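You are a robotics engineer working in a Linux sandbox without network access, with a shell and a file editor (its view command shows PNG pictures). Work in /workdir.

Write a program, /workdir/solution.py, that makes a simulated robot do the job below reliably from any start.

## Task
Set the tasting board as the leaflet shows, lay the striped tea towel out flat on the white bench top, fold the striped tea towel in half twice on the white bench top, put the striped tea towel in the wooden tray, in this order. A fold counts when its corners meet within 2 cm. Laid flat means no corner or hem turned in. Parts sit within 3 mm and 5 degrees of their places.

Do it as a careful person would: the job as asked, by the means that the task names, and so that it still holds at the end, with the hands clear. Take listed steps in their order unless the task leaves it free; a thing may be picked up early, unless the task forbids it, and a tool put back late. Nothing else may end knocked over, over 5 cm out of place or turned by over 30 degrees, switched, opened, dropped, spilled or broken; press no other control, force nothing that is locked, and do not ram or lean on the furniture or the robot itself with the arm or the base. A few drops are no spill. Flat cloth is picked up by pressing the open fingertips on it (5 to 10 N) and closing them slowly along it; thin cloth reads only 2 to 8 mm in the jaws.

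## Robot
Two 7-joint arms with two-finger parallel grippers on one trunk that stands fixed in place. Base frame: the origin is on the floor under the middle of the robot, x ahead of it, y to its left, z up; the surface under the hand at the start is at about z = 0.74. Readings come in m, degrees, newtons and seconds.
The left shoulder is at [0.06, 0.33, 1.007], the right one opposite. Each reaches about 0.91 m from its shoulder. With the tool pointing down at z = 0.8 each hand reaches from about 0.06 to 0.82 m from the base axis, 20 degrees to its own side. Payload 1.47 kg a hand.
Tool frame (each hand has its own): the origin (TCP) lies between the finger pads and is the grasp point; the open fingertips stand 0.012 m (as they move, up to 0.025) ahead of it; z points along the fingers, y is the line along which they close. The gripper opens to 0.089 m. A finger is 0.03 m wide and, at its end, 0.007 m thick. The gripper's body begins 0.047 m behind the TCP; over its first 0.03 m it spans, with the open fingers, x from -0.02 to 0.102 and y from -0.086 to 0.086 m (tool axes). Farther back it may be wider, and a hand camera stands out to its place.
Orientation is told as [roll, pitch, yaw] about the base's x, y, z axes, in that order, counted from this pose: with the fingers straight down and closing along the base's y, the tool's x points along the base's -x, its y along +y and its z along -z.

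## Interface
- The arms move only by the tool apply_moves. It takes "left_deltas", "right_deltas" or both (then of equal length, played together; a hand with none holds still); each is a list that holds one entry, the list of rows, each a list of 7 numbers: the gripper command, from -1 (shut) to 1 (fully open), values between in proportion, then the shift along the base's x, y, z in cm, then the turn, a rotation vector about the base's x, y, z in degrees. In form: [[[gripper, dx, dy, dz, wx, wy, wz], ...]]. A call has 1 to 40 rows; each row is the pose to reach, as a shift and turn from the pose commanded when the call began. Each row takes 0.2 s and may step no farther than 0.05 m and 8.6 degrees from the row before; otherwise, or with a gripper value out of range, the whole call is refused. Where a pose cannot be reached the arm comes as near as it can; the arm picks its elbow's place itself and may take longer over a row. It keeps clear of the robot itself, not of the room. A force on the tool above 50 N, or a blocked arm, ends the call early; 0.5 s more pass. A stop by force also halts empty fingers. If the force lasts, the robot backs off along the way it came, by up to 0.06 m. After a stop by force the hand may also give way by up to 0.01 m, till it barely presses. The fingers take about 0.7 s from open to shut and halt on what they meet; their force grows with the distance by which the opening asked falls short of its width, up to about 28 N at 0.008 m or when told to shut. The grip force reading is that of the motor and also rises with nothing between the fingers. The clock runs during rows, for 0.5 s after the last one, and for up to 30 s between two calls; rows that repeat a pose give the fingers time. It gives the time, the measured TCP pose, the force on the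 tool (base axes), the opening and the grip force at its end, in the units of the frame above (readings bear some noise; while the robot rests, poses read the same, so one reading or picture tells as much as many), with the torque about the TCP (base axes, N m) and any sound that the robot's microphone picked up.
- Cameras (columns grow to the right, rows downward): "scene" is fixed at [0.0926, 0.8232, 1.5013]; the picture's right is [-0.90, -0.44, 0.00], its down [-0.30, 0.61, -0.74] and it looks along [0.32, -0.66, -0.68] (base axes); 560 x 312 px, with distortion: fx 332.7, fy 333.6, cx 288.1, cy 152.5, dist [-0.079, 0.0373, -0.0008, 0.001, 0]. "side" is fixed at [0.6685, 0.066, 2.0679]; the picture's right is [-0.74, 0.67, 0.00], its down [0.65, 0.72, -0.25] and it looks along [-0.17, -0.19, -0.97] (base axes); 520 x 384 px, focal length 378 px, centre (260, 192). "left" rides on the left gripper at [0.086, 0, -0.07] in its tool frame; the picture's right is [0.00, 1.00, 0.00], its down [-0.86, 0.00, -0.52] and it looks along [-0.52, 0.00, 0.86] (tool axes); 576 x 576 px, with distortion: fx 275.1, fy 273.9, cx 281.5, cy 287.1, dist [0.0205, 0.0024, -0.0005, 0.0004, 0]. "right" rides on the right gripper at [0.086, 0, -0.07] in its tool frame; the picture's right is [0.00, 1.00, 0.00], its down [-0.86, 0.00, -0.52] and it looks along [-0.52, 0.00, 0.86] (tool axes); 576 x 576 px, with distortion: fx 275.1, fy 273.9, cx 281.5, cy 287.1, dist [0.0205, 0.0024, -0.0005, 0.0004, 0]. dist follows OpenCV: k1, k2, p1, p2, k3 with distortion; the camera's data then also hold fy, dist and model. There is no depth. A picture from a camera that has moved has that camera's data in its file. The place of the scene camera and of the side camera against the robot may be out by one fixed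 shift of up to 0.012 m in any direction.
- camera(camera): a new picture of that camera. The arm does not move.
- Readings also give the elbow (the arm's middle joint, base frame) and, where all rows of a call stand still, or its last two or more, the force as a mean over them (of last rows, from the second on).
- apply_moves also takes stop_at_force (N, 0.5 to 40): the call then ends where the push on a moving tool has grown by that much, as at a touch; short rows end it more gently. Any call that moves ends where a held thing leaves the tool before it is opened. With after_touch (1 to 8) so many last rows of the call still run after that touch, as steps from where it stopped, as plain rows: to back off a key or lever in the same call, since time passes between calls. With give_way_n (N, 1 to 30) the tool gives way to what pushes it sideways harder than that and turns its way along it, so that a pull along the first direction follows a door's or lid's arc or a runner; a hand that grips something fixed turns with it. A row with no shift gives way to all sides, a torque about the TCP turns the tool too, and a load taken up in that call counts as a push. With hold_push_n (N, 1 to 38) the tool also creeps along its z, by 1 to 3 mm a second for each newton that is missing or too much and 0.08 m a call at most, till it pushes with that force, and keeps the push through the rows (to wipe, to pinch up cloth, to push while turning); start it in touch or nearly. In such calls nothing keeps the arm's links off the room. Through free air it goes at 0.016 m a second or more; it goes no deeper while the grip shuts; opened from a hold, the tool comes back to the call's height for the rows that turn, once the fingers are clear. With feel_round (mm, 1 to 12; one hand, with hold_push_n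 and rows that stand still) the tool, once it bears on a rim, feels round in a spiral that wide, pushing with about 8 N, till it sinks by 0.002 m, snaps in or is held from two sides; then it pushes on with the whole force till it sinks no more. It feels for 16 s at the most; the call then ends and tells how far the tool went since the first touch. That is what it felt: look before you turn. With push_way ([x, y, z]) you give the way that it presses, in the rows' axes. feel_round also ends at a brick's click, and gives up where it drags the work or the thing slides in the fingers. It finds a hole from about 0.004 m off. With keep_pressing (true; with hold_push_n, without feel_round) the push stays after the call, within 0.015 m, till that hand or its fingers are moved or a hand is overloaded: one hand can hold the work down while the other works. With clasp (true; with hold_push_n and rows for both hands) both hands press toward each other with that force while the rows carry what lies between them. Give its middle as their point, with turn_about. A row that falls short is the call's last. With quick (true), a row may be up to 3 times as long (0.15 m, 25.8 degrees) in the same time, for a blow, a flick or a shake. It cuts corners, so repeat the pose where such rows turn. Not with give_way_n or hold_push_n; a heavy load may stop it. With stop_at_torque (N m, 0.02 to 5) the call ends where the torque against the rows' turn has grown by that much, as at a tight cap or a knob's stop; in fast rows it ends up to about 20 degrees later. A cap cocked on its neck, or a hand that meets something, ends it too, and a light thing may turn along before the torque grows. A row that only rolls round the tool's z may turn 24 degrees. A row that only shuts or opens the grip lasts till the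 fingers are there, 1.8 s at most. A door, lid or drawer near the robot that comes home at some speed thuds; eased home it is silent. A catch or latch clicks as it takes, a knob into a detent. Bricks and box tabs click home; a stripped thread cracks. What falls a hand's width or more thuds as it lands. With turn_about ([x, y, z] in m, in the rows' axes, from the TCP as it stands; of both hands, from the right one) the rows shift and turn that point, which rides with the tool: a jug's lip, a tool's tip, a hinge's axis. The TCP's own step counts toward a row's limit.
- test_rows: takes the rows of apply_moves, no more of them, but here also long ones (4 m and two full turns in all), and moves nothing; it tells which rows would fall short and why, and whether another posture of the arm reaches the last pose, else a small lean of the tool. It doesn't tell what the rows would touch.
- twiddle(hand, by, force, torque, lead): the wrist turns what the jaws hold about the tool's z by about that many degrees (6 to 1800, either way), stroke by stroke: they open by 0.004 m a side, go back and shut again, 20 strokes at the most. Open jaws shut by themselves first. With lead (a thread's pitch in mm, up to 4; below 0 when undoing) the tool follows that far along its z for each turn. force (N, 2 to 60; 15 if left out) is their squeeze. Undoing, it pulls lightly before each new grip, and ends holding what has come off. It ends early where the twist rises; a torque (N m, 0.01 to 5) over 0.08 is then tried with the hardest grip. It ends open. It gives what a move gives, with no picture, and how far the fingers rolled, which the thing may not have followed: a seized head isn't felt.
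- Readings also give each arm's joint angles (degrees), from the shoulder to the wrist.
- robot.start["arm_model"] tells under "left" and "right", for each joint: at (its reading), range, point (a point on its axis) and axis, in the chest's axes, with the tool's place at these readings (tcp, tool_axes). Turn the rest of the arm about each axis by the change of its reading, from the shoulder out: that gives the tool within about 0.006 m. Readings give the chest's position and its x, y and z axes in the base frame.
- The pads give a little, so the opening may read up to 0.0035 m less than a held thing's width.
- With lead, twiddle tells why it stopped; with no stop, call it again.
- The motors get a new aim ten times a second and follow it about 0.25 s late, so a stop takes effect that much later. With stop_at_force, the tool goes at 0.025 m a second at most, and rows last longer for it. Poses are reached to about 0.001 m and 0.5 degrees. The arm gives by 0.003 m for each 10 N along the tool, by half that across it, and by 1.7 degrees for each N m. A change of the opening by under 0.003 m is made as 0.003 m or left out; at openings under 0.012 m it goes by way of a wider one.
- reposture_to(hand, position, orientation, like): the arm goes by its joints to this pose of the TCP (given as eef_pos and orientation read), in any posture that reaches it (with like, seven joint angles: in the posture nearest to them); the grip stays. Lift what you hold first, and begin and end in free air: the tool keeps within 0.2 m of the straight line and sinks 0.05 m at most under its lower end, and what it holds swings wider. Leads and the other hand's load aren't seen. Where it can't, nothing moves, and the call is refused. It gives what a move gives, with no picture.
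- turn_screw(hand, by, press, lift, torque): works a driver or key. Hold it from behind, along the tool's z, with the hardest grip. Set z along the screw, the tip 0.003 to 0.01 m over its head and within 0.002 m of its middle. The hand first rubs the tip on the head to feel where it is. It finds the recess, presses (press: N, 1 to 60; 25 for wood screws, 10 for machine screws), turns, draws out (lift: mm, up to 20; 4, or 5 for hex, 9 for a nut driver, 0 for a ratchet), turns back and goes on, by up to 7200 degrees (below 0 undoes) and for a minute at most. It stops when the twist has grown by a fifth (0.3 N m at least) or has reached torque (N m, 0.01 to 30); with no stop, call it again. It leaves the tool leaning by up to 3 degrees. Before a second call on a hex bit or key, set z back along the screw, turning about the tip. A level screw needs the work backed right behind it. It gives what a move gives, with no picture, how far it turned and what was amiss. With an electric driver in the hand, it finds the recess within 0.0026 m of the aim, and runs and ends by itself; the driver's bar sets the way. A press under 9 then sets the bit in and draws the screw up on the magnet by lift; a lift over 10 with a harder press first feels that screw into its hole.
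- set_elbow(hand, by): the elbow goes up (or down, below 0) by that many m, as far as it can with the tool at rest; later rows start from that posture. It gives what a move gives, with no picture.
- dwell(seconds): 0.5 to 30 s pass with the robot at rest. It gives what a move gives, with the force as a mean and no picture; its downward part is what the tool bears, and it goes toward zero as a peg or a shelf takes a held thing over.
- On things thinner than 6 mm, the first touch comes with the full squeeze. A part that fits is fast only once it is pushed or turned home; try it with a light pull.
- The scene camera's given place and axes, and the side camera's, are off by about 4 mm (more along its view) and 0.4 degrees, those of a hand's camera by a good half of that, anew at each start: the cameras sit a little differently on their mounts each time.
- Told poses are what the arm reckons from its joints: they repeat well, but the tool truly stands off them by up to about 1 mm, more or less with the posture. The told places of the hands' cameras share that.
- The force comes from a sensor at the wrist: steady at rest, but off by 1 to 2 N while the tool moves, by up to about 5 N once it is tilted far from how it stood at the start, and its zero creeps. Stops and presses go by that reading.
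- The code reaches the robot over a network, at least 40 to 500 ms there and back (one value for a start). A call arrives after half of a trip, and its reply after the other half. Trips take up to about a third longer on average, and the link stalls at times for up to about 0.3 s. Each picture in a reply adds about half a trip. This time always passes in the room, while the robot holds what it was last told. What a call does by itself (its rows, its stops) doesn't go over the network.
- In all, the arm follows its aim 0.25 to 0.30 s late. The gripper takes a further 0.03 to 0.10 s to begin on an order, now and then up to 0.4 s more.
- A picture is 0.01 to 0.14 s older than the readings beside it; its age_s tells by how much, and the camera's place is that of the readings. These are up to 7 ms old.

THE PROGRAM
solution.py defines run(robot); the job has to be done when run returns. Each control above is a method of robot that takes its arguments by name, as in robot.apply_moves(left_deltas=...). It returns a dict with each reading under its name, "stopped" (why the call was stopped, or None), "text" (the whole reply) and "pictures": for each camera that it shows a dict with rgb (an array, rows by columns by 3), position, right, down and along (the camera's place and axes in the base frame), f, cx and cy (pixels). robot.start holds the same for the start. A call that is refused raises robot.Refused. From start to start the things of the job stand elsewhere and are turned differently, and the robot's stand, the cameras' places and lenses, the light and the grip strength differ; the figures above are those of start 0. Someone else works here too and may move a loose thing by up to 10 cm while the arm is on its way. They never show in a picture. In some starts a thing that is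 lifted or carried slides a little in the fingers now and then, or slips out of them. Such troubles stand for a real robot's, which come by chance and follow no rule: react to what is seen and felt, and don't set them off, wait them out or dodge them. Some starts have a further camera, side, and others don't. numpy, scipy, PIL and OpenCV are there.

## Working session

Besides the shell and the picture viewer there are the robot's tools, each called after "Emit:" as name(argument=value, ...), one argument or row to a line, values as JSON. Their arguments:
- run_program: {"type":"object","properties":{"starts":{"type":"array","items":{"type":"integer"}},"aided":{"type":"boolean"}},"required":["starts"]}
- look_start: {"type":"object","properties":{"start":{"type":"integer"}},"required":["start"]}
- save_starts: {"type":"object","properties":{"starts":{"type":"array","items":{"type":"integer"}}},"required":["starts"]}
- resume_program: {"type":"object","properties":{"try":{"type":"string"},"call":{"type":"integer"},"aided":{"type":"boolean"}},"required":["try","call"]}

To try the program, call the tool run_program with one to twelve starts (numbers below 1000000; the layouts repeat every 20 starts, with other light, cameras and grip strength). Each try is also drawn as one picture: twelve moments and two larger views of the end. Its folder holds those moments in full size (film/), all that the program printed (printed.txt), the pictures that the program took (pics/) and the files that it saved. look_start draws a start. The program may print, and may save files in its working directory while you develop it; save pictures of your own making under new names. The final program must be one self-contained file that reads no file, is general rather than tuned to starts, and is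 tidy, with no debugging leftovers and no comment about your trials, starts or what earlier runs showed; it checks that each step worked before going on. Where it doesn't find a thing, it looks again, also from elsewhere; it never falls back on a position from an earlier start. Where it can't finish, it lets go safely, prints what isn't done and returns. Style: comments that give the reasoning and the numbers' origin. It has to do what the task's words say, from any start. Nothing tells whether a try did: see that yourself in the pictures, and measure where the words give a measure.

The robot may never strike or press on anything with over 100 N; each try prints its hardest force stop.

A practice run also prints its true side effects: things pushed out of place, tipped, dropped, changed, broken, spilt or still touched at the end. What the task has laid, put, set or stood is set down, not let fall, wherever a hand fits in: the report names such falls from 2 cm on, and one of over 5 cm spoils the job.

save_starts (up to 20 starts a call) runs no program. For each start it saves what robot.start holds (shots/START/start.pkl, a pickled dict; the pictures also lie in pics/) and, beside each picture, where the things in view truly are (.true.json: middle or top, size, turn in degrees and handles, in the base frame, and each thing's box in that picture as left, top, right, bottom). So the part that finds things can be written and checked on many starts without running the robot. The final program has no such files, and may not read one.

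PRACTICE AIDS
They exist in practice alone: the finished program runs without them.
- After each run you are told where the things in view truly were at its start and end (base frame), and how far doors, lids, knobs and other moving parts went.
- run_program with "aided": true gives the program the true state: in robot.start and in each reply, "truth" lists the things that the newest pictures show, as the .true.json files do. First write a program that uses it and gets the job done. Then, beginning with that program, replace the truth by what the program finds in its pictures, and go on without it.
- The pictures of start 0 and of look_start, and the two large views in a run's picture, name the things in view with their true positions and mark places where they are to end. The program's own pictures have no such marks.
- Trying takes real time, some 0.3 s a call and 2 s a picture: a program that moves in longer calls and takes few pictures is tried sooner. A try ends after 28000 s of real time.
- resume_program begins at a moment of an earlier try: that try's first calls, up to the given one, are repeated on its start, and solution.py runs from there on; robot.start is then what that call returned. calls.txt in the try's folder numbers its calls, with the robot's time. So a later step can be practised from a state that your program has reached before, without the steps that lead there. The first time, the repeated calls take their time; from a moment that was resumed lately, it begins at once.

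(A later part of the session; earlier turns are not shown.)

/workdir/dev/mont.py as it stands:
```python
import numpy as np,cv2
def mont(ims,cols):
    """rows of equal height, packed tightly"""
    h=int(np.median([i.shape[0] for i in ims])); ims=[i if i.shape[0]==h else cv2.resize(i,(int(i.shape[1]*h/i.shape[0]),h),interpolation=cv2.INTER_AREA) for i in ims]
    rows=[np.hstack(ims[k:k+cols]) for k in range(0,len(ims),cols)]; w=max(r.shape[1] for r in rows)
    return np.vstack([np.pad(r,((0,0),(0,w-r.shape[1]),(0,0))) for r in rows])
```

```bash
cd /workdir; cat src/80_fold.py src/90_run.py
```

```text
# ---------------------------------------------------------------------------- folding the towel

# A fold's size across and along its crease, as its blue measures, and how much the box round it
# may differ from that. Corners that miss each other enlarge the box by half of their distance
# across the crease and by all of it along the crease; wavy edges and blur add 4 to 6 mm.
Fold = namedtuple("Fold", "size within")
ONCE_FOLDED = Fold(np.array([0.197, 0.293]), np.array([0.009, 0.013]))
TWICE_FOLDED = Fold(np.array([0.143, 0.197]), np.array([0.013, 0.014]))
# A fold is drawn along the bench as it is lowered, so that its free ends trail. These are the
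# hands' distances from the end and their heights. The way down is gentle while the ends
# touch down one by one: an end that flares forward would stub and roll under.
FIRST_TRACK = ((0.24, 0.2), (0.18, 0.155), (0.048, 0.035), (0.013, 0.006), (0.0, 0.006))
SECOND_TRACK = ((0.26, 0.138), (0.24, 0.127), (0.07, 0.066), (0.013, 0.006), (0.0, 0.006))
# Where a pile bends up into the jaws, its bottom layer has the longest way and ends up short.
# Fingers that point back by this many degrees take nearly half of that bend out.
ROLL = 40.0
HAND_ROOM = 0.066   # what a hand with that roll needs between the crease and the tray's wall
# The fingertip's way past that wall, its height and the roll; it stays up till the free edge is in.
TRAY_TRACK = ((0.14, 0.05, ROLL), (0.164, 0.012, 25.0))


def crease_side(shape, way):
    """The way out over that long side of the twice folded towel which lies about this way."""
    return shape.axes[0] * np.sign(shape.axes[0] @ way)


def raking(xy, up, yaw, gap=0.0, roll=ROLL):
    """The right hand, rolled to its own right, with its lower fingertip at xy and this far above the bench."""
    back, sin, cos = direction(yaw - 90.0), np.sin(np.radians(roll)), np.cos(np.radians(roll))
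    # The finger is 7 mm thick, and it is its outer edge that is lowest.
    return in_reach("right", Pose(xy + (gap / 2 * cos - fingertip(gap) * sin) * back,
                                  BENCH_Z + up + (gap / 2 + 0.007) * sin + fingertip(gap) * cos, yaw, roll * back, gap))


class TowelFolder:
    """Each fold is made by pinching both ends of the crease and lifting: the halves fall together."""

    def __init__(self, spreader):
        self.spreader, self.bench = spreader, spreader.bench
        self.arms, self.hands = spreader.arms, spreader.hands
        self.slack = 0.0

    def run(self):
        """Lays out, folds and puts away. What has gone wrong is put right by beginning anew."""
        for attempt in range(5):
            self.slack = 0.0015 * attempt   # each new beginning creases the towel more
            view = self.spreader.spread_out()
            print("The towel lies flat.")
            try:
                self.fold_first(self.square_up(self.calibrate(view.centre)))
                way = self.fold_second(self.check(self.spreader.look(), ONCE_FOLDED, "after the first fold"))
                return self.put_away(way)
            except Failed as mishap:
                print(f"Beginning anew: {mishap}.")
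                self.spreader.put_down()
        raise Failed("the towel could not be folded and put away neatly")

    def check(self, view, fold, when):
        """The view, if it shows the towel neatly folded so."""
        if not (view.found and view.whole):
            raise Failed(f"the towel is not in full view {when}")
        box = Block.round_outline(view.outline, BENCH_Z).size
        told = f"towel measures {1000 * box[0]:.0f} by {1000 * box[1]:.0f} mm {when}"
        if (np.abs(box - fold.size) > fold.within + self.slack).any() or view.area < 0.85 * np.prod(fold.size):
            raise Failed(f"the {told}")
        print(f"The {told}.")
        return view

    def calibrate(self, middle):
        """Sees the flat towel from three sides; that tells how the right camera sits."""
        self.arms.mount["right"] = np.zeros(6)
        views = [self.spreader.see("right", middle, z, yaw) for yaw, z in ((180, 1.08), (270, 1.13), (90, 1.13))]
        if not all(v.found and v.is_spread for v in views):
            raise Failed("the towel no longer lies flat")
        self.arms.mount["right"], corners = fit_mount([(v.plan.pic, v.quadrangle()) for v in views], BENCH_Z + 0.002)
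        return corners

    def square_up(self, corners):
        """Hanging by one diagonal leaves the weave askew; a pull on the other one rights it."""
        for _ in range(3):
            short, long = sorted((corners[0::2], corners[1::2]), key=lambda ends: dist(*ends))
            lack = dist(*long) - dist(*short)
            if lack < 0.007:
                break
            ends = dict(zip(HANDS, sorted(short, key=lambda c: -c[1])))
            out = {h: unit(ends[h] - ends[OTHER[h]]) for h in HANDS}
            shifts = {h: lack / 2 * out[h] for h in HANDS}
            insets = np.arange(0.045, 0.15, 0.015)
            poses = {h: self.hands.sliding_pose(h, ends[h] - np.outer(insets, out[h]), shifts[h]) for h in HANDS}
            if not all(poses.values()) or room_between(*poses.values()) < 0.015:
                break
            self.hands.slide(poses, shifts)
            corners = self.spreader.look().quadrangle()
        return corners

    def plan_line(self, line, gap):
        way = direction(line.heading)
        spots = dict(zip(HANDS, (line.middle + line.span / 2 * way, line.middle - line.span / 2 * way)))
        poses = self.hands.plan({h: self.hands.pinch_choices(h, xy, [line.heading + line.flips[h]], gap)
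                                 for h, xy in spots.items()})
        if not poses:
            raise Failed("the towel's middle is out of reach")
        return poses

    def free_track(self, line, way, track, size, lean=(0.0, 0.0)):
        """The poses that lay a fold of this size behind the line, clear of what stands about."""
        options = []
        for shift in 0.012 * np.array([(x, y) for x in (-1, 0, 1) for y in range(-3, 2)]):
            end = line.middle + shift
            stations = [line.but(middle=end - back * way).holding(TOUCH_Z + up, lean) for back, up in track]
            cloth = Block(end - size[0] / 2 * way, BENCH_Z, size, heading(way)).corners
            points = [hand_points(p) for s in stations for p in s.values()]
            points += [(*xy, BENCH_Z) for xy in np.linspace(cloth, np.roll(cloth, 1, 0), 20).reshape(-1, 2)]
            room = min(self.bench.clearance(np.vstack(points)), cloth[:, 0].min() - self.bench.edge, 0.01)
            options.append((room - 0.1 * np.linalg.norm(shift), stations))
        return max(options, key=lambda o: o[0])[1]

    def lay_crease(self, stations, way, by):
        """Takes the held crease through these poses, and lets it go so that it falls this way."""
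        self.hands.follow(stations[:1], step=0.025)
        self.arms.settle(stations[0])
        self.hands.follow(stations[1:], step=0.017, rest=1)
        self.arms.grip({h: 0.02 for h in stations[0]})
        ahead = {h: p.but(xy=p.xy + by * way, gap=0.02) for h, p in stations[-1].items()}
        self.arms.move({h: [in_reach(h, p.but(z=p.z + up)) for up in (0.02, 0.07)] for h, p in ahead.items()}, step=0.015)

    def fold_first(self, corners):
        """Lays the short hems together, and leaves the towel turned so that both hands can fold it again."""
        near_right, far_right, far_left, near_left = corners
        left, right = (near_left + far_left) / 2, (near_right + far_right) / 2
        line = Line((left + right) / 2, heading(left - right), dist(left, right) - 2 * FROM_ACROSS, dict.fromkeys(HANDS, 0.0))
        self.hands.pinch(self.plan_line(line, 0.05), evenly=True)
        self.hands.follow([line.holding(0.82), line.holding(0.985)], step=0.025, rest=1)
        way, origin = direction(240.0), self.spreader.origin
        end = origin + (max(0.19, 0.485 - origin[0]), max(0.19, -0.25 - origin[1])) + 0.085 * way
        self.lay_crease(self.free_track(line.but(middle=end, heading=150.0), way, FIRST_TRACK, ONCE_FOLDED.size), way, 0.025)

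    def fold_second(self, view):
        """Lays the long edges together. Gives the way in which the new crease lies."""
        plan = Plan(view.plan.pic, BENCH_Z + 0.006, view.centre, 0.25)
        shape = TowelView(plan).rectangle()
        out = shape.axes[0] * np.sign(shape.axes[0, 1])
        across, half = left_of(out), shape.size[0] / 2
        # A stripe's edge runs along the very middle, and there alone both layers crease as one.
        spine, hem = (stripe_edge(plan, shape.xy + along * out, across) for along in (0.019 - half, half - 0.021))
        line = Line((spine + hem) / 2, heading(hem - spine), dist(spine, hem), {"left": 180.0, "right": 0.0})
        poses = {h: p.but(z=p.z + 0.002) for h, p in self.plan_line(line, 0.052).items()}
        self.hands.approach({h: p.but(z=p.z + 0.035) for h, p in poses.items()})
        poses = {h: p.but(xy=stripe_edge(Plan(self.arms.picture(h), plan.z, p.xy, 0.03), p.xy, across))
                 for h, p in poses.items()}
        self.arms.move({h: p.but(z=p.z + 0.002) for h, p in poses.items()}, step=0.012, rest=2)
        self.hands.pinch_two_layers(poses)
        self.hands.follow([line.holding(0.82), line.holding(0.935)], step=0.025, rest=1)
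        way, origin = direction(150.0), self.spreader.origin
        end = origin + (max(0.127, 0.44 - origin[0]), 0.226)
        self.lay_crease(self.free_track(line.but(middle=end, heading=60.0), way, SECOND_TRACK, TWICE_FOLDED.size, -ROLL * way), way, 0.03)
        return way

    def put_away(self, way):
        """Takes the twice folded towel, whose crease lies this way, into the tray."""
        bench, spreader = self.bench, self.spreader
        bench.find_tray(bench.look_at("right", bench.tray.xy, 1.08, 180))
        for deeper in (0.0, 0.004, 0.008):
            view = self.check(spreader.look(), TWICE_FOLDED, "after the second fold")
            way = self.face_tray(view.rectangle(), way)
            view = self.check(spreader.look(), TWICE_FOLDED, "beside the tray")
            if self.carry(view.rectangle(), way, deeper):
                break
        else:
            raise Failed("the fingers did not get the folded towel")
        pic = bench.look_at("right", bench.tray.xy, 1.08, 180)
        bench.find_tray(pic)
        view = self.check(TowelView(Plan(pic, TRAY_FLOOR_Z + 0.004, bench.tray.xy, 0.3)), TWICE_FOLDED, "in the tray")
        if bench.tray.beside(view.outline).max() > -TRAY_WALL / 2:
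            raise Failed("the towel lies on the tray's wall")

    def face_tray(self, shape, way):
        """Slides the folded towel, whose crease lies this way, till that faces the tray. Gives the new way."""
        tray = self.bench.tray
        inward = -tray.axes[0] * np.sign(tray.axes[0, 1])
        turn = wrap(heading(inward) - heading(crease_side(shape, way)))
        goal = tray.xy - (tray.size[0] / 2 + HAND_ROOM + TWICE_FOLDED.size[0] / 2) * inward
        if abs(turn) > 8 or dist(goal, shape.xy) > 0.012:
            yaw = wind("right", shape.xy, heading(-inward) + 90.0) - turn
            self.hands.swing("right", Pose(shape.xy, TOUCH_Z - 0.004, yaw, gap=0.065), turn, goal)
        return inward

    def take_crease(self, shape, way, deeper):
        """Gets the lower finger under the crease, which stands up a little, and lifts it into the jaws."""
        out, arms = crease_side(shape, way), self.arms
        # A white stripe may hide the crease's edge, so its place is measured from the free edge.
        edge = shape.xy + (TWICE_FOLDED.size[0] - shape.size[0] / 2) * out - 0.01 * left_of(out)
        yaw = wind("right", edge, heading(out) - 90.0)
        start = raking(edge + 0.011 * out, 0.001, yaw, 0.035)
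        self.bench.travel({"right": start.but(z=0.9)})
        arms.move({"right": start.but(z=start.z + 0.006)}, step=0.03)
        arms.settle({"right": start})
        under = edge - (0.016 + deeper) * out
        arms.move({"right": raking(under, 0.001, yaw, 0.035)}, step=0.006, rest=1)
        path = [raking(under - 0.004 * t * out, 0.001 + 0.012 * t, yaw, 0.035 - 0.031 * t) for t in np.linspace(0, 1, 6)]
        # The arm follows a row later than the fingers do.
        arms.play({"right": [p.but(gap=q.gap) for p, q in zip(path[1:] + path[-1:], path)]})
        arms.grip({"right": 0.0})
        return under - 0.004 * out, yaw

    def carry(self, shape, way, deeper):
        """Draws the folded towel over the tray's wall by its crease; False if the jaws came up empty.

        Hung from one hand, it would sag open.
        """
        spot, yaw = self.take_crease(shape, way, deeper)
        if not self.hands.holders:
            self.hands.release(["right"], 0.02)
            return False
        tray, aside = self.bench.tray, -0.01 * left_of(way)
        wall, along = tray.xy - tray.size[0] / 2 * way + aside, wind("right", tray.xy, heading(way) - 90.0)
        self.hands.follow([{"right": raking(spot, 0.026, yaw)}, {"right": raking(spot + 0.01 * way, 0.056, along)},
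                           {"right": raking(wall + 0.02 * way, 0.056, along)}], step=0.015)
        self.hands.follow([{"right": raking(wall + past * way, up, along, roll=roll)} for past, up, roll in TRAY_TRACK],
                          step=0.015, rest=2)
        self.arms.grip({"right": 0.02})
        pose = self.arms.pose["right"]
        self.arms.move({"right": [in_reach("right", pose.but(xy=pose.xy + 0.03 * way, z=pose.z + up))
                                  for up in (0.025, 0.07)]}, step=0.015)
        return True


# ---------------------------------------------------------------------------- the job

def run(robot):
    bench = Bench(Arms(robot))
    left_to_do = "setting the board; laying out, folding and putting away the towel"
    try:
        bench.survey()
        BoardSetter(bench).run()
        print("The board is set.")
        left_to_do = "laying out, folding and putting away the towel"
        TowelFolder(TowelSpreader(bench)).run()
        print("The folded towel lies in the tray.")
    except Exception as reason:   # whatever it was, the hands still have to get clear
        print(f"Not done: {left_to_do} ({reason}).")
    try:
        # Each step has set down what it held, so this frees cloth at most.
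        shut = [hand for hand in HANDS if bench.arms.pose[hand].gap == 0.0]
        if shut:
            bench.arms.grip(dict.fromkeys(shut, 0.03))
        bench.rise(HANDS)
    except Failed as reason:
        print(f"The hands are not clear ({reason}).")
```

```bash
cd /workdir; sed -n 50,80p src/70_towel.py; cat runs/095_start11/printed.txt | tail -50; ls runs/095_start11 | head -80
```

```text
            raise Failed("the towel was not found")
        return view

    def spread_out(self):
        """Lays the towel flat, and gives the view that shows it so."""
        flawed, by_hem = 0, False
        for _ in range(16):
            try:
                # Pinches leave creases, so a trace of a curl has to be borne in the end.
                view, flat = self.smooth(self.look(), 1 + 0.15 * max(flawed - 1, 0))
                if flat:
                    return view
                flawed += view.is_spread
                # A hem that did not spread the towel was a fold. What stays tucked under comes
                # to the top when the towel is turned over.
                hems = self.short_hems(view) if view.is_spread or not by_hem else []
                lay = self.lay_away if view.is_spread and by_hem and flawed % 2 == 0 else self.lay_out
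                by_hem = any(self.lay_from(*hem, lay) for hem in hems)
                if not by_hem:
                    self.unfurl(view)
            except Failed as mishap:
                print(f"Laying out again: {mishap}.")
                by_hem = False
            self.put_down()
        raise Failed("the towel does not lie flat")

    def smooth(self, view, leniency):
        """Wipes out the corners of a spread towel. Gives the last view, and whether it is flat then."""
        for wipes_left in (2, 1, 0):
            if not view.is_spread:
                break
The board is set.
Laying out again: the cloth could not be pinched.
Laying out again: the cloth could not be pinched.
Laying out again: the hands cannot get at the towel.
Laying out again: the towel was not found.
Laying out again: the towel was not found.
Laying out again: the towel was not found.
Laying out again: the towel was not found.
Laying out again: the towel was not found.
Laying out again: the towel was not found.
Laying out again: the towel was not found.
Laying out again: the towel was not found.
Laying out again: the towel was not found.
Laying out again: the towel was not found.
Laying out again: the towel was not found.
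Not done: laying out, folding and putting away the towel (the towel does not lie flat).
bench.pkl
c003_right.pkl
c005_left.pkl
c007_left.pkl
c009_left.pkl
c011_left.pkl
c013_left.pkl
c015_left.pkl
c017_left.pkl
c022_left.pkl
c028_left.pkl
c031_left.pkl
c036_left.pkl
c042_left.pkl
c044_left.pkl
c049_left.pkl
c055_left.pkl
c058_left.pkl
c063_left.pkl
c069_left.pkl
c072_left.pkl
c077_left.pkl
c083_left.pkl
c091_right.pkl
c100_right.pkl
c113_right.pkl
c128_right.pkl
c136_right.pkl
c144_right.pkl
c146_right.pkl
c161_right.pkl
c171_right.pkl
c179_right.pkl
c198_right.pkl
c216_right.pkl
c218_right.pkl
c220_right.pkl
c222_right.pkl
c224_right.pkl
c226_right.pkl
c230_right.pkl
c232_right.pkl
c234_right.pkl
c236_right.pkl
c238_right.pkl
c240_right.pkl
c242_right.pkl
c244_right.pkl
c248_right.pkl
c250_right.pkl
c252_right.pkl
c254_right.pkl
c256_right.pkl
c258_right.pkl
c260_right.pkl
c262_right.pkl
c266_right.pkl
c268_right.pkl
c270_right.pkl
c272_right.pkl
c274_right.pkl
c276_right.pkl
c278_right.pkl
c280_right.pkl
c284_right.pkl
c286_right.pkl
c288_right.pkl
c290_right.pkl
c292_right.pkl
c294_right.pkl
c296_right.pkl
c298_right.pkl
c302_right.pkl
c304_right.pkl
c306_right.pkl
c308_right.pkl
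c312_right.pkl
c314_right.pkl
c316_right.pkl
c318_right.pkl
```

```bash
cd /workdir; cat dev/w.py; cat dev/w2.py; cat dev/vw.py; cat mk.sh; cat dev/e.sh; cat dev/rb.sh
```

```text
# development wrappers round the final program
_print=print
def print(*a): log('SAY',*a); _print(*a)
def _after(cls,name,fn):
    old=getattr(cls,name)
    def new(self,*a,**k):
        r=old(self,*a,**k); fn(self,r,*a,**k); return r
    setattr(cls,name,new)
def _rel(self,name,way): frame(self,None,-way,left_of(way))(name)
_after(TowelSpreader,'look',lambda s,v:dlook(s,v))
_after(TowelSpreader,'lack_from_above',lambda s,r,c:log('LOOK above',round(1e3*r,1)))
_after(TowelView,'drawn_in',lambda s,r:log('faults',np.round(1e3*r)))
_after(TowelSpreader,'wipe_from',lambda s,r,*a:log('WIPE',r,*a))
_after(TowelFolder,'calibrate',lambda s,r,*a:(log('mount',s.arms.mount['right']),dcorners(s,r)))
_after(TowelFolder,'square_up',lambda s,r,*a:log('LOOK squared',tsum(s),'call',s.arms.robot.n))
_after(TowelFolder,'lay_crease',lambda s,r,st,way,by:_rel(s,'off',way))
_after(TowelFolder,'take_crease',lambda s,r,sh,way,d:(log('held',s.arms.gap('right')),_rel(s,'shut',way)))
_after(TowelFolder,'carry',lambda s,r,sh,way,d:_rel(s,'intray',way))
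_after(ClothHands,'pinch_two_layers',lambda s,r,p:(log('LOOK two',*[s.arms.gap(h) for h in p]),_rel(s,'shut',direction(p['right'].yaw+90))))
_after(ClothHands,'pinch',lambda s,r,p,evenly=False:log('pinched',*[s.arms.gap(h) for h in p]))
_after(Arms,'wrench',lambda s,r,h:log('   wr',h[0],round(r[0,2],1),round(r[1,:2]@direction(s.pose[h].yaw),3)))
_after(BoardSetter,'run',lambda s,r:(save_bench(s.bench),log('TOWEL call',s.arms.robot.n)))
_check=TowelFolder.check
def _chk(self,view,fold,when):
    if view.found: report(self,view,when)
    return _check(self,view,fold,when)
TowelFolder.check=_chk
_run=run
def run(robot): _run(Spy(robot))
# one pass only; stereo pairs for the relief
def _pair(self,view,name):
    sh=view.rectangle(); across=sh.axes[0] if name!='f1' else sh.axes[1]
    if name=='f1': return
    ps=[self.bench.look_at('right',sh.xy+s*0.06*across,0.98,180) for s in (1,-1)]
    _pickle.dump((ps,sh.__dict__,tw(self)),open(f'pair_{name}.pkl','wb'))
def _chk(self,view,fold,when):
    if view.found: report(self,view,when)
    if when=='beside the tray': _pair(self,view,'sw')
    try: return _check(self,view,fold,when)
    except Failed as e:
        log('WOULD FAIL',e); return view
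TowelFolder.check=_chk
_free=TowelFolder.free_track
def _ft(self,line,way,track,*a):
    _rel(self,'up',way); wide(self.arms,'33' if track is SECOND_TRACK else '23')
    return _free(self,line,way,track,*a)
TowelFolder.free_track=_ft
_spread=TowelSpreader.spread_out
_ONCE=[]
def _sp(self):
    if _ONCE: raise RuntimeError('second attempt')
    _ONCE.append(1); return _spread(self)
TowelSpreader.spread_out=_sp
_look=TowelSpreader.look
def _lk(self):
    if self.arms.reply['clock']>1000: raise RuntimeError('too long')
    return _look(self)
TowelSpreader.look=_lk
#!/usr/bin/env python3
"""vw.py RUN cols scale names... -> v/a.jpg"""
import cv2,sys,glob,os,re
sys.path.insert(0,'/workdir/dev')
from mont import mont
runs=[]
for a in sys.argv[1].split(','):
    runs+=sorted(glob.glob('/workdir/runs/'+a+('' if '_start' in a else '_*')),key=lambda r:int(re.findall(r'start(\d+)',r)[0]))
cols=int(sys.argv[2]); sc=float(sys.argv[3])
ims=[]
for run in runs:
  for n in sys.argv[4:]:
    for f in sorted(glob.glob(run+'/'+n+'.png')+glob.glob(run+'/'+n+'.jpg')):
        im=cv2.resize(cv2.imread(f),None,fx=sc,fy=sc,interpolation=cv2.INTER_AREA if sc<1 else cv2.INTER_CUBIC)
        cv2.putText(im,re.findall(r'start(\d+)',run)[0]+' '+os.path.basename(f)[:-4],(3,14),0,0.5,(0,0,255),1); ims.append(im)
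cv2.imwrite(os.environ.get('O','/workdir/v/a.jpg'),mont(ims,cols),[1,88])
#!/bin/bash
# mk.sh            -> the final program
# mk.sh FILES...   -> the same with development wrappers
cd /workdir
if [ $# = 0 ]; then cat src/[1-9]*.py > solution.py; else cat src/[1-9]*.py dev/dbg.py "$@" > solution.py; fi
python3 -m py_compile solution.py
#!/bin/bash
cd /workdir; echo "EXP=dict($1)" > dev/_exp.py; ./mk.sh dev/draw.py dev/w.py dev/_bench.py dev/_exp.py $2
#!/bin/bash
# rb.sh RUN -> dev/_bench.py with bench and mount
cd /workdir; dev/bb.sh $1
python3 - $1 >> dev/_bench.py <<'P'
import sys,re
l=[l for l in open('/workdir/runs/'+sys.argv[1]+'/log.txt') if l.startswith('mount')][-1]
print('MOUNT=',[float(x) for x in re.findall(r'-?\d+\.\d*',l)])
P
```

```bash
cd /workdir; head -c 3500 runs/095_start11/log.txt; ls runs/095_start11/*.jpg | head -30; python3 dev/vw.py 095_start11 4 0.6 'o0*' 
```

```text
  #1 1.4s/2 apply  l n4 [0.5119, 0.1012, 1.0796] [-0.1, -0.1, 0.0] F[-0.3, 0.3, 0.0] g0.0888/0.0 J[2, 6, 26, 91, -2, 82, -151] r n4 [0.4187, -0.1961, 1.08] [0.1, 0.0, -0.1] F[0.7, -0.2, 0.3] g0.0888/0.0 J[77, -28, -43, 116, -19, 85, -141] 
  #2 5.1s/5 apply  l n15 [0.4304, 0.1199, 1.0794] [-0.3, -0.1, 90.0] F[-0.06, 0.07, -0.05] g0.0888/0.1 J[0, -11, 25, 109, 5, 80, -64] r n15 [0.4294, -0.4201, 1.08] [0.1, 0.1, -89.8] F[0.16, -0.46, -0.25] g0.0888/0.1 J[44, -29, -44, 116, -20, 85, -84] 
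  #3 camera right
  #4 6.7s/8 apply  l n3 [0.4304, 0.1199, 1.0794] [-0.3, -0.1, 90.0] F[-0.06, 0.14, -0.03] g0.0888/0.1 J[0, -11, 25, 109, 5, 80, -64] 
  #5 camera left
  #6 9.9s/13 apply  l n9 [0.4301, 0.36, 1.08] [0.1, 0.0, 90.0] F[-0.01, 0.12, 0.1] g0.0888/0.1 J[-10, -20, 4, 119, 1, 81, -96] 
  #7 camera left
  #8 13.5s/17 apply  l n11 [0.4913, 0.0856, 0.9998] [0.1, 0.1, 28.9] F[-0.09, -0.06, -0.01] g0.0888/0.1 J[9, 4, 20, 106, -1, 69, -120] 
  #9 camera left
  #10 17.3s/22 apply  l n13 [0.466, 0.1129, 0.8902] [-0.1, -0.2, 108.7] F[0.1, 0.02, -0.02] g0.0888/0.0 J[11, 3, 17, 126, -1, 50, -41] 
  #11 camera left
  #12 21.2s/26 apply  l n14 [0.4621, 0.0727, 0.9995] [0.0, 0.2, -171.3] F[-0.05, 0.11, -0.1] g0.0888/0.1 J[14, 0, 18, 111, 0, 68, 41] 
  #13 camera left
  #14 25.0s/31 apply  l n13 [0.4729, 0.0348, 0.8897] [-0.2, 0.0, -91.9] F[0.13, 0.1, -0.16] g0.0888/0.0 J[20, 12, 15, 115, -4, 52, 126] 
  #15 camera left
  #16 28.0s/35 apply  l n9 [0.4254, 0.2498, 0.8482] [0.2, -0.2, -87.7] F[0.43, 0.19, -0.11] g0.0888/0.0 J[8, -7, 4, 146, 1, 40, 103] 
  #17 camera left
  #18 29.4s/37 apply  l n2 [0.4255, 0.2487, 0.8374] [0.1, -0.2, -87.2] F[0.0, 0.3, 0.0] g0.0747/0.0 J[8, -5, 4, 147, 0, 38, 104] 
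  #19 31.9s/40 apply {'stop_at_force': 4} l n7 [0.4256, 0.2485, 0.7975] [0.1, -0.2, -87.2] F[0.4, 0.2, 0.0] g0.0747/0.1 J[7, 0, 4, 148, 0, 30, 105] 
  #20 33.3s/42 apply  l n2 [0.4258, 0.2484, 0.7979] [0.1, -0.2, -87.2] F[0.22, 0.03, 0.12] g0.056/27.9 J[7, 0, 4, 148, 0, 30, 105] 
  #21 38.4s/51 apply  l n21 [0.4308, 0.0086, 0.8386] [-0.2, 0.0, -89.1] F[0.04, -0.01, -0.92] g0.056/27.7 J[23, 14, 18, 122, -6, 44, 136] 
  #22 camera left
  #23 40.3s/56 apply  l n5 [0.4303, 0.0536, 0.8391] [-0.2, 0.0, -89.1] F[0.1, 0.0, -0.7] g0.056/28.1 J[19, 9, 17, 128, -4, 42, 130] 
  #24 42.2s/59 apply {'stop_at_force': 3} l n6 [0.43, 0.0542, 0.818] [-0.2, 0.0, -89.1] F[-0.1, 0.2, -1.1] g0.056/27.5 J[20, 12, 16, 129, -5, 39, 131] 
  #25 44.7s/63 apply {'stop_at_force': 3} l n14 [0.4305, 0.0534, 0.8089] [-0.1, 0.0, -89.1] F[-0.1, 0.5, -0.1] g0.056/28.0 J[20, 13, 16, 129, -6, 37, 132] stopped in row 9 (left hand): the force on the tool changed by as much as was asked; the commanded pose now lies on the row's line, as far along as the tool got 
  #26 46.0s/65 apply  l n2 [0.4305, 0.0534, 0.809] [-0.1, 0.0, -89.1] F[-0.02, 0.23, 0.0] g0.0712/0.1 J[20, 13, 16, 129, -6, 37, 132] 
  #27 47.8s/67 apply  l n6 [0.4299, 0.0537, 0.864] [-0.1, 0.0, -89.1] F[-0.17, 0.11, 0.06] g0.0888/0.1 J[19, 6, 17, 127, -2, 46, 129] 
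  #28 camera left
  #29 49.2s/69 apply  l n1 [0.4299, 0.0537, 0.8698] [-0.1, 0.0, -89.1] F[-0.1, 0.2, -0.1] g0.0888/0.1 J[19, 6, 17, 127, -2, 47, 129] 
  #30 52.3s/72 apply  l n12 [0.2935, 0.3575, 0.833] [0.1, -0.2, -83.6] F[0.11, 0.24, -0.23] g0.0888/0.0 J[-1, -37, -6, 173, -5, 44, 93] 
  #31 camera left
  #32 54.2s/75 apply  l n2 [0.2931, 0.3546, 0.8233] [0.1, -0.2, -83.6] F[0.0, 0.0, -0.2] g0.0335/0.1 J[-1, -35, -6, 174, -5, 41, 93] 
  #33 56.6s/78 apply {'stop_at_force': 4} l n7runs/095_start11/o01.jpg
runs/095_start11/o02.jpg
runs/095_start11/o03.jpg
runs/095_start11/o04.jpg
runs/095_start11/o05.jpg
runs/095_start11/o06.jpg
runs/095_start11/o07.jpg
runs/095_start11/o08.jpg
runs/095_start11/o09.jpg
```

```bash
cd /workdir; tail -c 2500 runs/095_start3/log.txt; cat runs/095_start3/printed.txt; cat src/35_bench.py; cat src/30_room.py
```

```text
g0.0887/0.1 J[-49, -52, 113, 161, 78, 8, 112] right hand out of reach, approached as far as the arm can: row 1 (row 1: the arm would meet the robot's body; short by 0.021 m and 0.0 degrees) 
  #452 camera right
  #453 940.3s/2224 apply  r n3 [0.3872, -0.2336, 0.7848] [-39.7, 0.0, 59.7] F[0.0, 0.1, 0.9] g0.0887/0.0 J[-49, -52, 113, 161, 78, 8, 112] right hand out of reach, approached as far as the arm can: row 1 (row 1: the arm would meet the robot's body; short by 0.021 m and 0.0 degrees) 
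  #454 941.2s/2225 apply  r n11 [0.3872, -0.2337, 0.7848] [-39.7, 0.0, 59.7] F[0.1, 0.1, 0.6] g0.0887/0.1 J[-49, -52, 113, 161, 78, 8, 112] right hand out of reach, approached as far as the arm can: row 1 (row 1: the arm would meet the robot's body; short by 0.021 m and 0.0 degrees) 
  #455 camera right
  #456 942.1s/2227 apply  r n3 [0.3872, -0.2336, 0.7848] [-39.7, 0.0, 59.7] F[0.3, 0.2, 0.5] g0.0887/0.0 J[-49, -52, 113, 161, 78, 8, 112] right hand out of reach, approached as far as the arm can: row 1 (row 1: the arm would meet the robot's body; short by 0.021 m and 0.0 degrees) 
  #457 942.9s/2229 apply  r n15 [0.3872, -0.2337, 0.7849] [-39.7, 0.0, 59.7] F[0.2, 0.3, 0.6] g0.0887/0.1 J[-49, -52, 113, 161, 78, 8, 112] right hand out of reach, approached as far as the arm can: row 1 (row 1: the arm would meet the robot's body; short by 0.021 m and 0.0 degrees) 
  #458 camera right
  #459 943.9s/2231 apply  r n3 [0.3872, -0.2337, 0.7849] [-39.7, 0.0, 59.7] F[0.2, 0.2, 0.7] g0.0887/0.1 J[-49, -52, 113, 161, 78, 8, 112] right hand out of reach, approached as far as the arm can: row 1 (row 1: the arm would meet the robot's body; short by 0.021 m and 0.0 degrees) 
  #460 944.7s/2232 apply  r n12 [0.3872, -0.2337, 0.7849] [-39.7, 0.0, 59.7] F[0.2, 0.3, 0.7] g0.0887/0.0 J[-49, -52, 113, 161, 78, 8, 112] right hand out of reach, approached as far as the arm can: row 1 (row 1: the arm would meet the robot's body; short by 0.022 m and 0.0 degrees) 
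  #461 camera right
SAY Beginning anew: the tray was not found.
SAY Not done: laying out, folding and putting away the towel (second attempt).
  #462 945.6s/2234 apply  l n3 [0.4505, -0.0937, 0.8112] [39.6, 0.2, -120.0] F[-0.3, -0.5, -0.6] g0.02/0.1 J[89, 31, -41, 133, -9, -14, 128] r n3 [0.3872, -0.2337, 0.7848] [-39.7, 0.0, 59.7] F[0.3, 0.2, 0.7] g0.0887/0.1 J[-49, -52, 113, 161, 78, 8, 112] right hand out of reach, approached as far as the arm can: row 1 (row 1: the arm would meet the robot's body; short by 0.021 m and 0.0 degrees) 
The board is set.
The towel lies flat.
The towel measures 197 by 299 mm after the first fold.
Beginning anew: the tray was not found.
Not done: laying out, folding and putting away the towel (second attempt).


class Part:
    def __init__(self, kind, xy, foot_z):
        self.kind, self.xy, self.foot_z = kind, xy, foot_z

    @property
    def block(self):
        return Block(self.xy, self.foot_z + self.kind.height, radius=0.0295)


class Bench:
    """Where things stand, as last seen, and the looks that keep it up to date."""

    def __init__(self, arms):
        self.arms = arms
        self.tray = self.board = self.edge = self.leaflet = None
        self.parts = []

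    def blocks(self, without=None):
        known = [self.tray, self.board, *(self.leaflet or [])]
        return [b for b in known if b] + [p.block for p in self.parts if p is not without]

    def clearance(self, points, without=None):
        return min([b.clearance(points) for b in self.blocks(without)], default=1.0)

    def rise(self, hands, z=CLEAR_Z):
        """Lifts these hands straight up, if they are lower than z."""
        low = {h: in_reach(h, self.arms.pose[h].but(z=z)) for h in hands
               if self.arms.pose[h].z < z - 0.005}
        if low:
            self.arms.move(low)

    def travel(self, poses, rest=0):
        """Takes empty hands to these poses, over everything that stands on the bench."""
        self.rise(poses)
        for z in np.arange(CLEAR_Z, 1.09, 0.035):
            ways = {h: [in_reach(h, p.but(z=max(p.z, z))) for p in (self.arms.pose[h], goal)]
                    for h, goal in poses.items()}
            if all(self.clearance(hand_points(a.toward(b, t))) > 0.01
                   for a, b in ways.values() for t in np.linspace(0.1, 0.9, 9)):
                break
        self.arms.move({h: way + [in_reach(h, poses[h])] for h, way in ways.items()}, rest=rest)

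    def look_at(self, hand, xy, z, yaw):
        """A picture with xy some 12 degrees off straight down, mid-way in the free field."""
        ahead = CAMERA_OUT - 0.21 * (z + CAMERA_UP - BENCH_Z)
        self.travel({hand: Pose(xy + ahead * direction(yaw), z, yaw)}, rest=2)
        return self.arms.picture(hand)

    def survey(self):
        # Both cameras turn inward: that is the short way round from the start, at a height
        # above the leaflet.
        self.arms.move({h: in_reach(h, p.but(z=1.08, gap=FULL_GAP)) for h, p in self.arms.pose.items()})
        self.travel({"left": Pose((0.43, 0.12), 1.08, 90), "right": Pose((0.43, -0.42), 1.08, 270)}, 2)
        self.find_tray(self.arms.picture("right"))
        for count, pic in enumerate(self.left_views()):
            if count and self.board and self.edge and self.leaflet and self.all_parts_seen():
                break
        if not (self.board and self.edge):
            raise Failed("the board or the bench's edge was not found")
        # With no leaflet in sight, nothing behind the board counts as free.
        self.leaflet = self.leaflet or [Block(self.board.xy + (0.29, 0.0), 1.0, (0.3, 0.6))]

    def left_views(self):
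        """Pictures of the left part of the bench from ever new places, each taken in."""
        for xy, z, yaw in (((0.43, 0.12), 1.08, 90), ((0.43, 0.36), 1.08, 90), ((0.55, 0.25), 1.06, 30),
                           ((0.42, -0.05), 1.04, 90), ((0.35, 0.2), 1.0, 180), ((0.35, 0.42), 1.0, 180),
                           ((0.58, 0.4), 1.03, 180), ((0.56, 0.12), 1.03, 180)):
            self.travel({"left": Pose(xy, z, yaw)}, rest=2)
            pic = self.arms.picture("left")
            self.board = find_board(pic) or self.board
            self.edge = self.edge or find_front_edge(pic, self.tray)
            if self.board:
                self.leaflet = self.leaflet or find_leaflet(pic, self.board)
            if self.leaflet:
                self.note_parts(pic)
            yield pic

    def find_tray(self, pic):
        for y in (-0.55, -0.35, -0.6, -0.45):
            tray, whole = find_tray(pic)
            if whole:
                self.tray = tray
                return
            pic = self.look_at("right", tray.xy if tray else np.array([0.45, y]), 1.08,
                               self.arms.pose["right"].yaw)
        raise Failed("the tray was not found")

    def note_parts(self, pic, centre=None, reach=0.45):
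        """Takes in the loose parts that this picture shows."""
        for kind in (BOWL, CUP, LID):
            for xy in find_rings(pic, kind, BENCH_Z, centre, reach):
                # The leaflet has prints of all parts: whatever is seen through it is not there.
                sight = np.linspace(pic["position"], (*xy, BENCH_Z + kind.rim), 30)
                if self.board.beside(xy) > 0.01 and all(b.clearance(sight) > 0 for b in self.leaflet):
                    self.note(Part(kind, xy, BENCH_Z))

    def note(self, part):
        """A part replaces whatever was thought to stand in its place."""
        self.parts = [p for p in self.parts
                      if dist(p.xy, part.xy) > 0.04 or p.foot_z + 0.03 < part.foot_z] + [part]

    def all_parts_seen(self):
        kinds = [p.kind for p in self.parts]
        return CUP in kinds and LID in kinds and kinds.count(BOWL) >= 3


# ---------------------------------------------------------------------------- the bench

BENCH_Z = 0.74
CLEAR_Z = 0.87                     # a TCP this high has its fingers above the lidded cup
CAMERA_OUT, CAMERA_UP = 0.086, 0.07
# Sizes as the hand cameras measure them.
BOARD_SIDE, BOARD_Z = 0.149, BENCH_Z + 0.018
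TRAY_SIZE, TRAY_FLOOR_Z, TRAY_RIM_Z, TRAY_WALL = (0.225, 0.28), BENCH_Z + 0.005, BENCH_Z + 0.025, 0.008


class Block:
    """An upright obstacle: a rectangle, grown by a radius, up to a height."""

    def __init__(self, xy, top, size=(0.0, 0.0), yaw=0.0, radius=0.0):
        self.xy, self.size = np.array(xy, float), np.array(size, float)
        self.top, self.yaw, self.radius = top, yaw, radius

    @classmethod
    def round_outline(cls, outline, top):
        """The smallest block round an outline; its yaw is that of its shorter side."""
        xy, size, yaw = cv2.minAreaRect((1000 * outline).astype(np.float32))
        yaw += 90.0 if size[0] > size[1] else 0.0
        return cls(np.array(xy) / 1000, top, np.sort(size) / 1000, (yaw + 90.0) % 180.0 - 90.0)

    @property
    def axes(self):
        return np.array([direction(self.yaw), direction(self.yaw + 90.0)])

    @property
    def corners(self):
        return self.xy + (np.array([(-1, -1), (1, -1), (1, 1), (-1, 1)]) * self.size / 2) @ self.axes

    def beside(self, xy):
        """Level distance of places from the block; below zero inside it."""
        out = np.abs((np.asarray(xy)[..., :2] - self.xy) @ self.axes.T) - self.size / 2
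        return (np.linalg.norm(np.maximum(out, 0), axis=-1) + np.minimum(out.max(-1), 0)
                - self.radius)

    def clearance(self, points):
        return np.maximum(self.beside(points), points[..., 2] - self.top).min()


def dark_wood(plan):
    red, _, blue = np.moveaxis(plan.colour, -1, 0)
    return plan.opened((red < 0.62) & (blue < 0.42) & (red > 1.15 * blue) & plan.seen, 0.004)


def find_board(pic):
    plan = Plan(pic, BOARD_Z, cell=0.0015)
    for outline in plan.outlines(dark_wood(plan))[:4]:
        block = Block.round_outline(outline, BOARD_Z)
        # A slanting view adds up to 18 mm of the board's side to its top.
        if (np.abs(block.size - BOARD_SIDE - 0.006) < 0.014).all() and plan.shows_all(outline):
            return block
    return None


def find_tray(pic):
    """The tray, and whether all of it shows."""
    plan = Plan(pic, TRAY_RIM_Z, cell=0.0015)
    red, green, blue = np.moveaxis(plan.colour, -1, 0)
    wood = plan.opened((red > 1.6 * blue) & (green > 1.3 * blue) & (red > 0.3) & plan.seen, 0.005)
    for outline in plan.outlines(plan.closed(wood, 0.01))[:4]:
        block = Block.round_outline(cv2.convexHull(outline.astype(np.float32))[:, 0], TRAY_RIM_Z)
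        if plan.shows_all(outline):
            if (np.abs(block.size - TRAY_SIZE) < 0.02).all():
                return block, True
        elif area_of(outline) > 0.015 and (block.size < np.add(TRAY_SIZE, 0.03)).all():
            return block, False
    return None, False


def find_front_edge(pic, tray):
    """The x of the bench's front edge: the first long colour step from the tray toward the robot."""
    near = tray.corners[:, 0].min()
    plan = Plan(pic, BENCH_Z, (near - 0.09, tray.xy[1] + 0.55), (0.09, 0.35), cell=0.002)
    step = np.abs(np.log(plan.colour[3:] / plan.colour[:-3])).sum(2)
    seen = plan.seen[3:] & plan.seen[:-3]
    steps = np.array([np.median(s[ok]) if ok.sum() > 100 else 0.0 for s, ok in zip(step, seen)])
    clear = np.flatnonzero(steps > 0.25)   # the edge makes 0.4 or more, a row of parts up to 0.15
    return plan.xy[clear[-1], 0, 0] + 0.001 if len(clear) else None


def find_leaflet(pic, board):
    """The leaning card behind the board as four steps, told by its prints of the board."""
    plan = Plan(pic, BENCH_Z, board.xy + (0.28, 0.0), (0.17, 0.3), cell=0.002)
    prints = [o for o in plan.outlines(dark_wood(plan))
              if 0.001 < area_of(o) < 0.03 and board.beside(o).min() > 0.02]
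    if not prints:
        return None
    # The card has a blank margin round its prints, is 0.42 wide, 0.265 high and 0.19 deep.
    front, right = np.vstack(prints).min(0) - (0.035, 0.04)
    return [Block((front + back + 0.15, right + 0.25), BENCH_Z + up, (0.3, 0.5))
            for back, up in ((0.0, 0.06), (0.04, 0.13), (0.09, 0.19), (0.13, 0.27))]


# ---------------------------------------------------------------------------- round things

# edge: radius of the sharpest circle in a picture, at height rim over the thing's foot;
# outward: whether the picture gets brighter (or, if green, greener) outward across it.
Kind = namedtuple("Kind", "name edge rim outward green height")
CUP = Kind("brewing cup", 0.0254, 0.056, 1, False, 0.056)
CUP_MOUTH = Kind("cup's mouth", 0.029, 0.055, -1, False, 0.056)   # its outer edge, over dark wood
LID = Kind("lid", 0.0295, 0.009, -1, False, 0.029)
BOWL = Kind("bowl", 0.0248, 0.038, 1, True, 0.038)
LARGE_RECESS = Kind("large recess", 0.025, 0.0, 1, False, 0.0)
SMALL_RECESS = Kind("small recess", 0.0171, 0.0, 1, False, 0.0)


def channel(colour, green):
    if green:
        return 3 * np.log(colour[..., 1] / np.sqrt(colour[..., 0] * colour[..., 2]))
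    return np.log(colour.sum(-1))


def pixel_size(pic, xy, z):
    return dist(pic["position"], (*xy, z)) / pic["f"]


def fit_ring(pic, kind, xy, z):
    """Middle and radius of the kind's edge near xy, and the share of the circle that fits."""
    steps = np.arange(-0.004, 0.0041, 0.00025)
    radius, scatter = kind.edge, max(0.0004, 0.0001 + 0.35 * pixel_size(pic, xy, z))
    for _ in range(3):
        places = xy + AROUND[:, None] * (radius + steps)[:, None]
        uv = project(pic, np.dstack([places, np.full(places.shape[:2], z)]))
        uv = np.nan_to_num(uv, nan=-9.0).astype(np.float32)
        profiles = channel(cv2.remap(balanced(pic), uv[..., 0], uv[..., 1], cv2.INTER_LINEAR,
                                     borderMode=cv2.BORDER_REPLICATE), kind.green)
        slope = kind.outward * cv2.GaussianBlur(np.gradient(profiles, axis=1), (9, 3), 1.5)
        weight = np.maximum(slope - 0.6 * slope.max(1, keepdims=True), 0) + 1e-9
        out = weight @ steps / weight.sum(1)
        clear = slope.max(1) > 0.004
        if clear.sum() < 18:
            return xy, radius, 0.0
        design = np.column_stack([AROUND, np.ones(len(AROUND))])[clear]
        fit = least_squares(lambda p: (design @ p - out[clear]) / scatter, np.zeros(3),
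                            x_scale=0.001, loss="cauchy")
        xy, radius = xy + fit.x[:2], radius + fit.x[2]
    return xy, radius, np.sum(np.abs(fit.fun) < 2.0) / len(AROUND)


def looks_like(plan, kind, xy):
    """Tells the kinds apart by their colours on circles inside and outside the edge."""
    def colour(out):
        return np.median(plan.sample(plan.colour, xy + AROUND * (kind.edge + out)), 0)

    inside, outside = colour(-0.004), colour(0.0015)
    if kind is BOWL:      # a green rim
        return channel(outside, True) > 0.15 and inside.mean() > 0.25
    if kind is CUP:       # a white rim round a shaded hollow
        return channel(outside, True) < 0.1 and 0.2 < inside.mean() < 0.87 * outside.mean() > 0.5
    if kind is LID:       # a white disc with no hollow
        return colour(-0.009).mean() > max(0.6, 0.8 * colour(-0.002).mean(), 1.06 * colour(0.003).mean())
    if kind is CUP_MOUTH:
        return inside.mean() > outside.mean()
    return inside.mean() < 0.88 * outside.mean() < 0.55 and outside[0] > 1.1 * outside[2]   # wood


def find_rings(pic, kind, foot_z, centre=None, reach=0.45):
    """The middles of all things of this kind that stand at foot_z, the clearest first."""
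    plan = Plan(pic, foot_z + kind.rim, centre, reach)
    image = cv2.GaussianBlur(channel(plan.colour, kind.green), (0, 0), 0.8)
    gx, gy = np.gradient(image)
    # Only the way of each slope counts, once it is clearly above the grain (2 % a mm).
    scale = kind.outward * plan.seen / (np.hypot(gx, gy) + 0.02)
    half = int(kind.edge / plan.cell) + 3
    kx, ky = np.mgrid[-half:half + 1, -half:half + 1].astype(np.float32)
    band = np.exp(-0.5 * (np.hypot(kx, ky) - kind.edge / plan.cell) ** 2 / 0.5)
    band /= band.sum() * kind.edge / plan.cell
    score = (cv2.filter2D((gx * scale).astype(np.float32), -1, kx * band)
             + cv2.filter2D((gy * scale).astype(np.float32), -1, ky * band))
    peaks = (score > 0.3) & (score == cv2.dilate(score, np.ones((31, 31), np.uint8)))
    # Chance marks make up two thirds of a circle at most; less will do where one is expected.
    expected = reach < 0.06
    found, enough = [], 0.5 if expected else 0.67
    for xy in plan.xy[peaks][np.argsort(-score[peaks])][:10]:
        xy, radius, share = fit_ring(pic, kind, xy, plan.z)
        # Blur draws an edge in by up to a pixel, a colour edge by up to two.
        slack = 0.0006 + (2.0 if kind.green else 0.8) * pixel_size(pic, xy, plan.z)
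        if (share > enough and abs(radius - kind.edge) < slack
                and (expected and share > 0.8 or looks_like(plan, kind, xy))
                and all(dist(xy, other) > 0.02 for other in found)):
            found.append(xy)
    return found


# A bowl on its side rests on its foot and its belly.
TIPPED_DEGREES, TIPPED_RIM_Z = 60.0, BENCH_Z + 0.0325


def green_patches(pic):
    plan = Plan(pic, BENCH_Z + 0.025, cell=0.0015)
    green = plan.opened((channel(plan.colour, True) > 0.2) & plan.seen, 0.01)
    return [o.mean(0) for o in plan.outlines(green) if area_of(o) > 0.0006]


def find_tipped_bowl(pic, patch):
    """The middle of the rim of a bowl on its side, and the level way in which it opens."""
    fits = []
    for way in AROUND[::2]:
        # Turning the camera about the supposed rim makes that rim a level ring.
        rim = np.append(patch + 0.018 * way, TIPPED_RIM_Z)
        turn = Rotation.from_rotvec([*(-TIPPED_DEGREES * left_of(way)), 0.0], degrees=True)
        eye = turn.apply(pic["position"] - rim)
        if unit(eye)[2] > 0.5:
            turned = {**pic, "position": rim + eye, "balanced": balanced(pic),
                      **{k: turn.apply(pic[k]) for k in ("right", "down", "along")}}
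            for xy in find_rings(turned, BOWL, rim[2] - BOWL.rim, rim[:2], 0.05)[:1]:
                sight = turn.inv().apply(np.append(xy, rim[2]) - turned["position"])
                xy_true = (pic["position"] + sight * (rim - pic["position"])[2] / sight[2])[:2]
                fits.append((fit_ring(turned, BOWL, xy, rim[2])[2], xy_true, way))
    share, xy, way = max(fits, key=lambda f: f[0], default=(0.0, None, None))
    return (xy, way) if share > 0.7 else None
```

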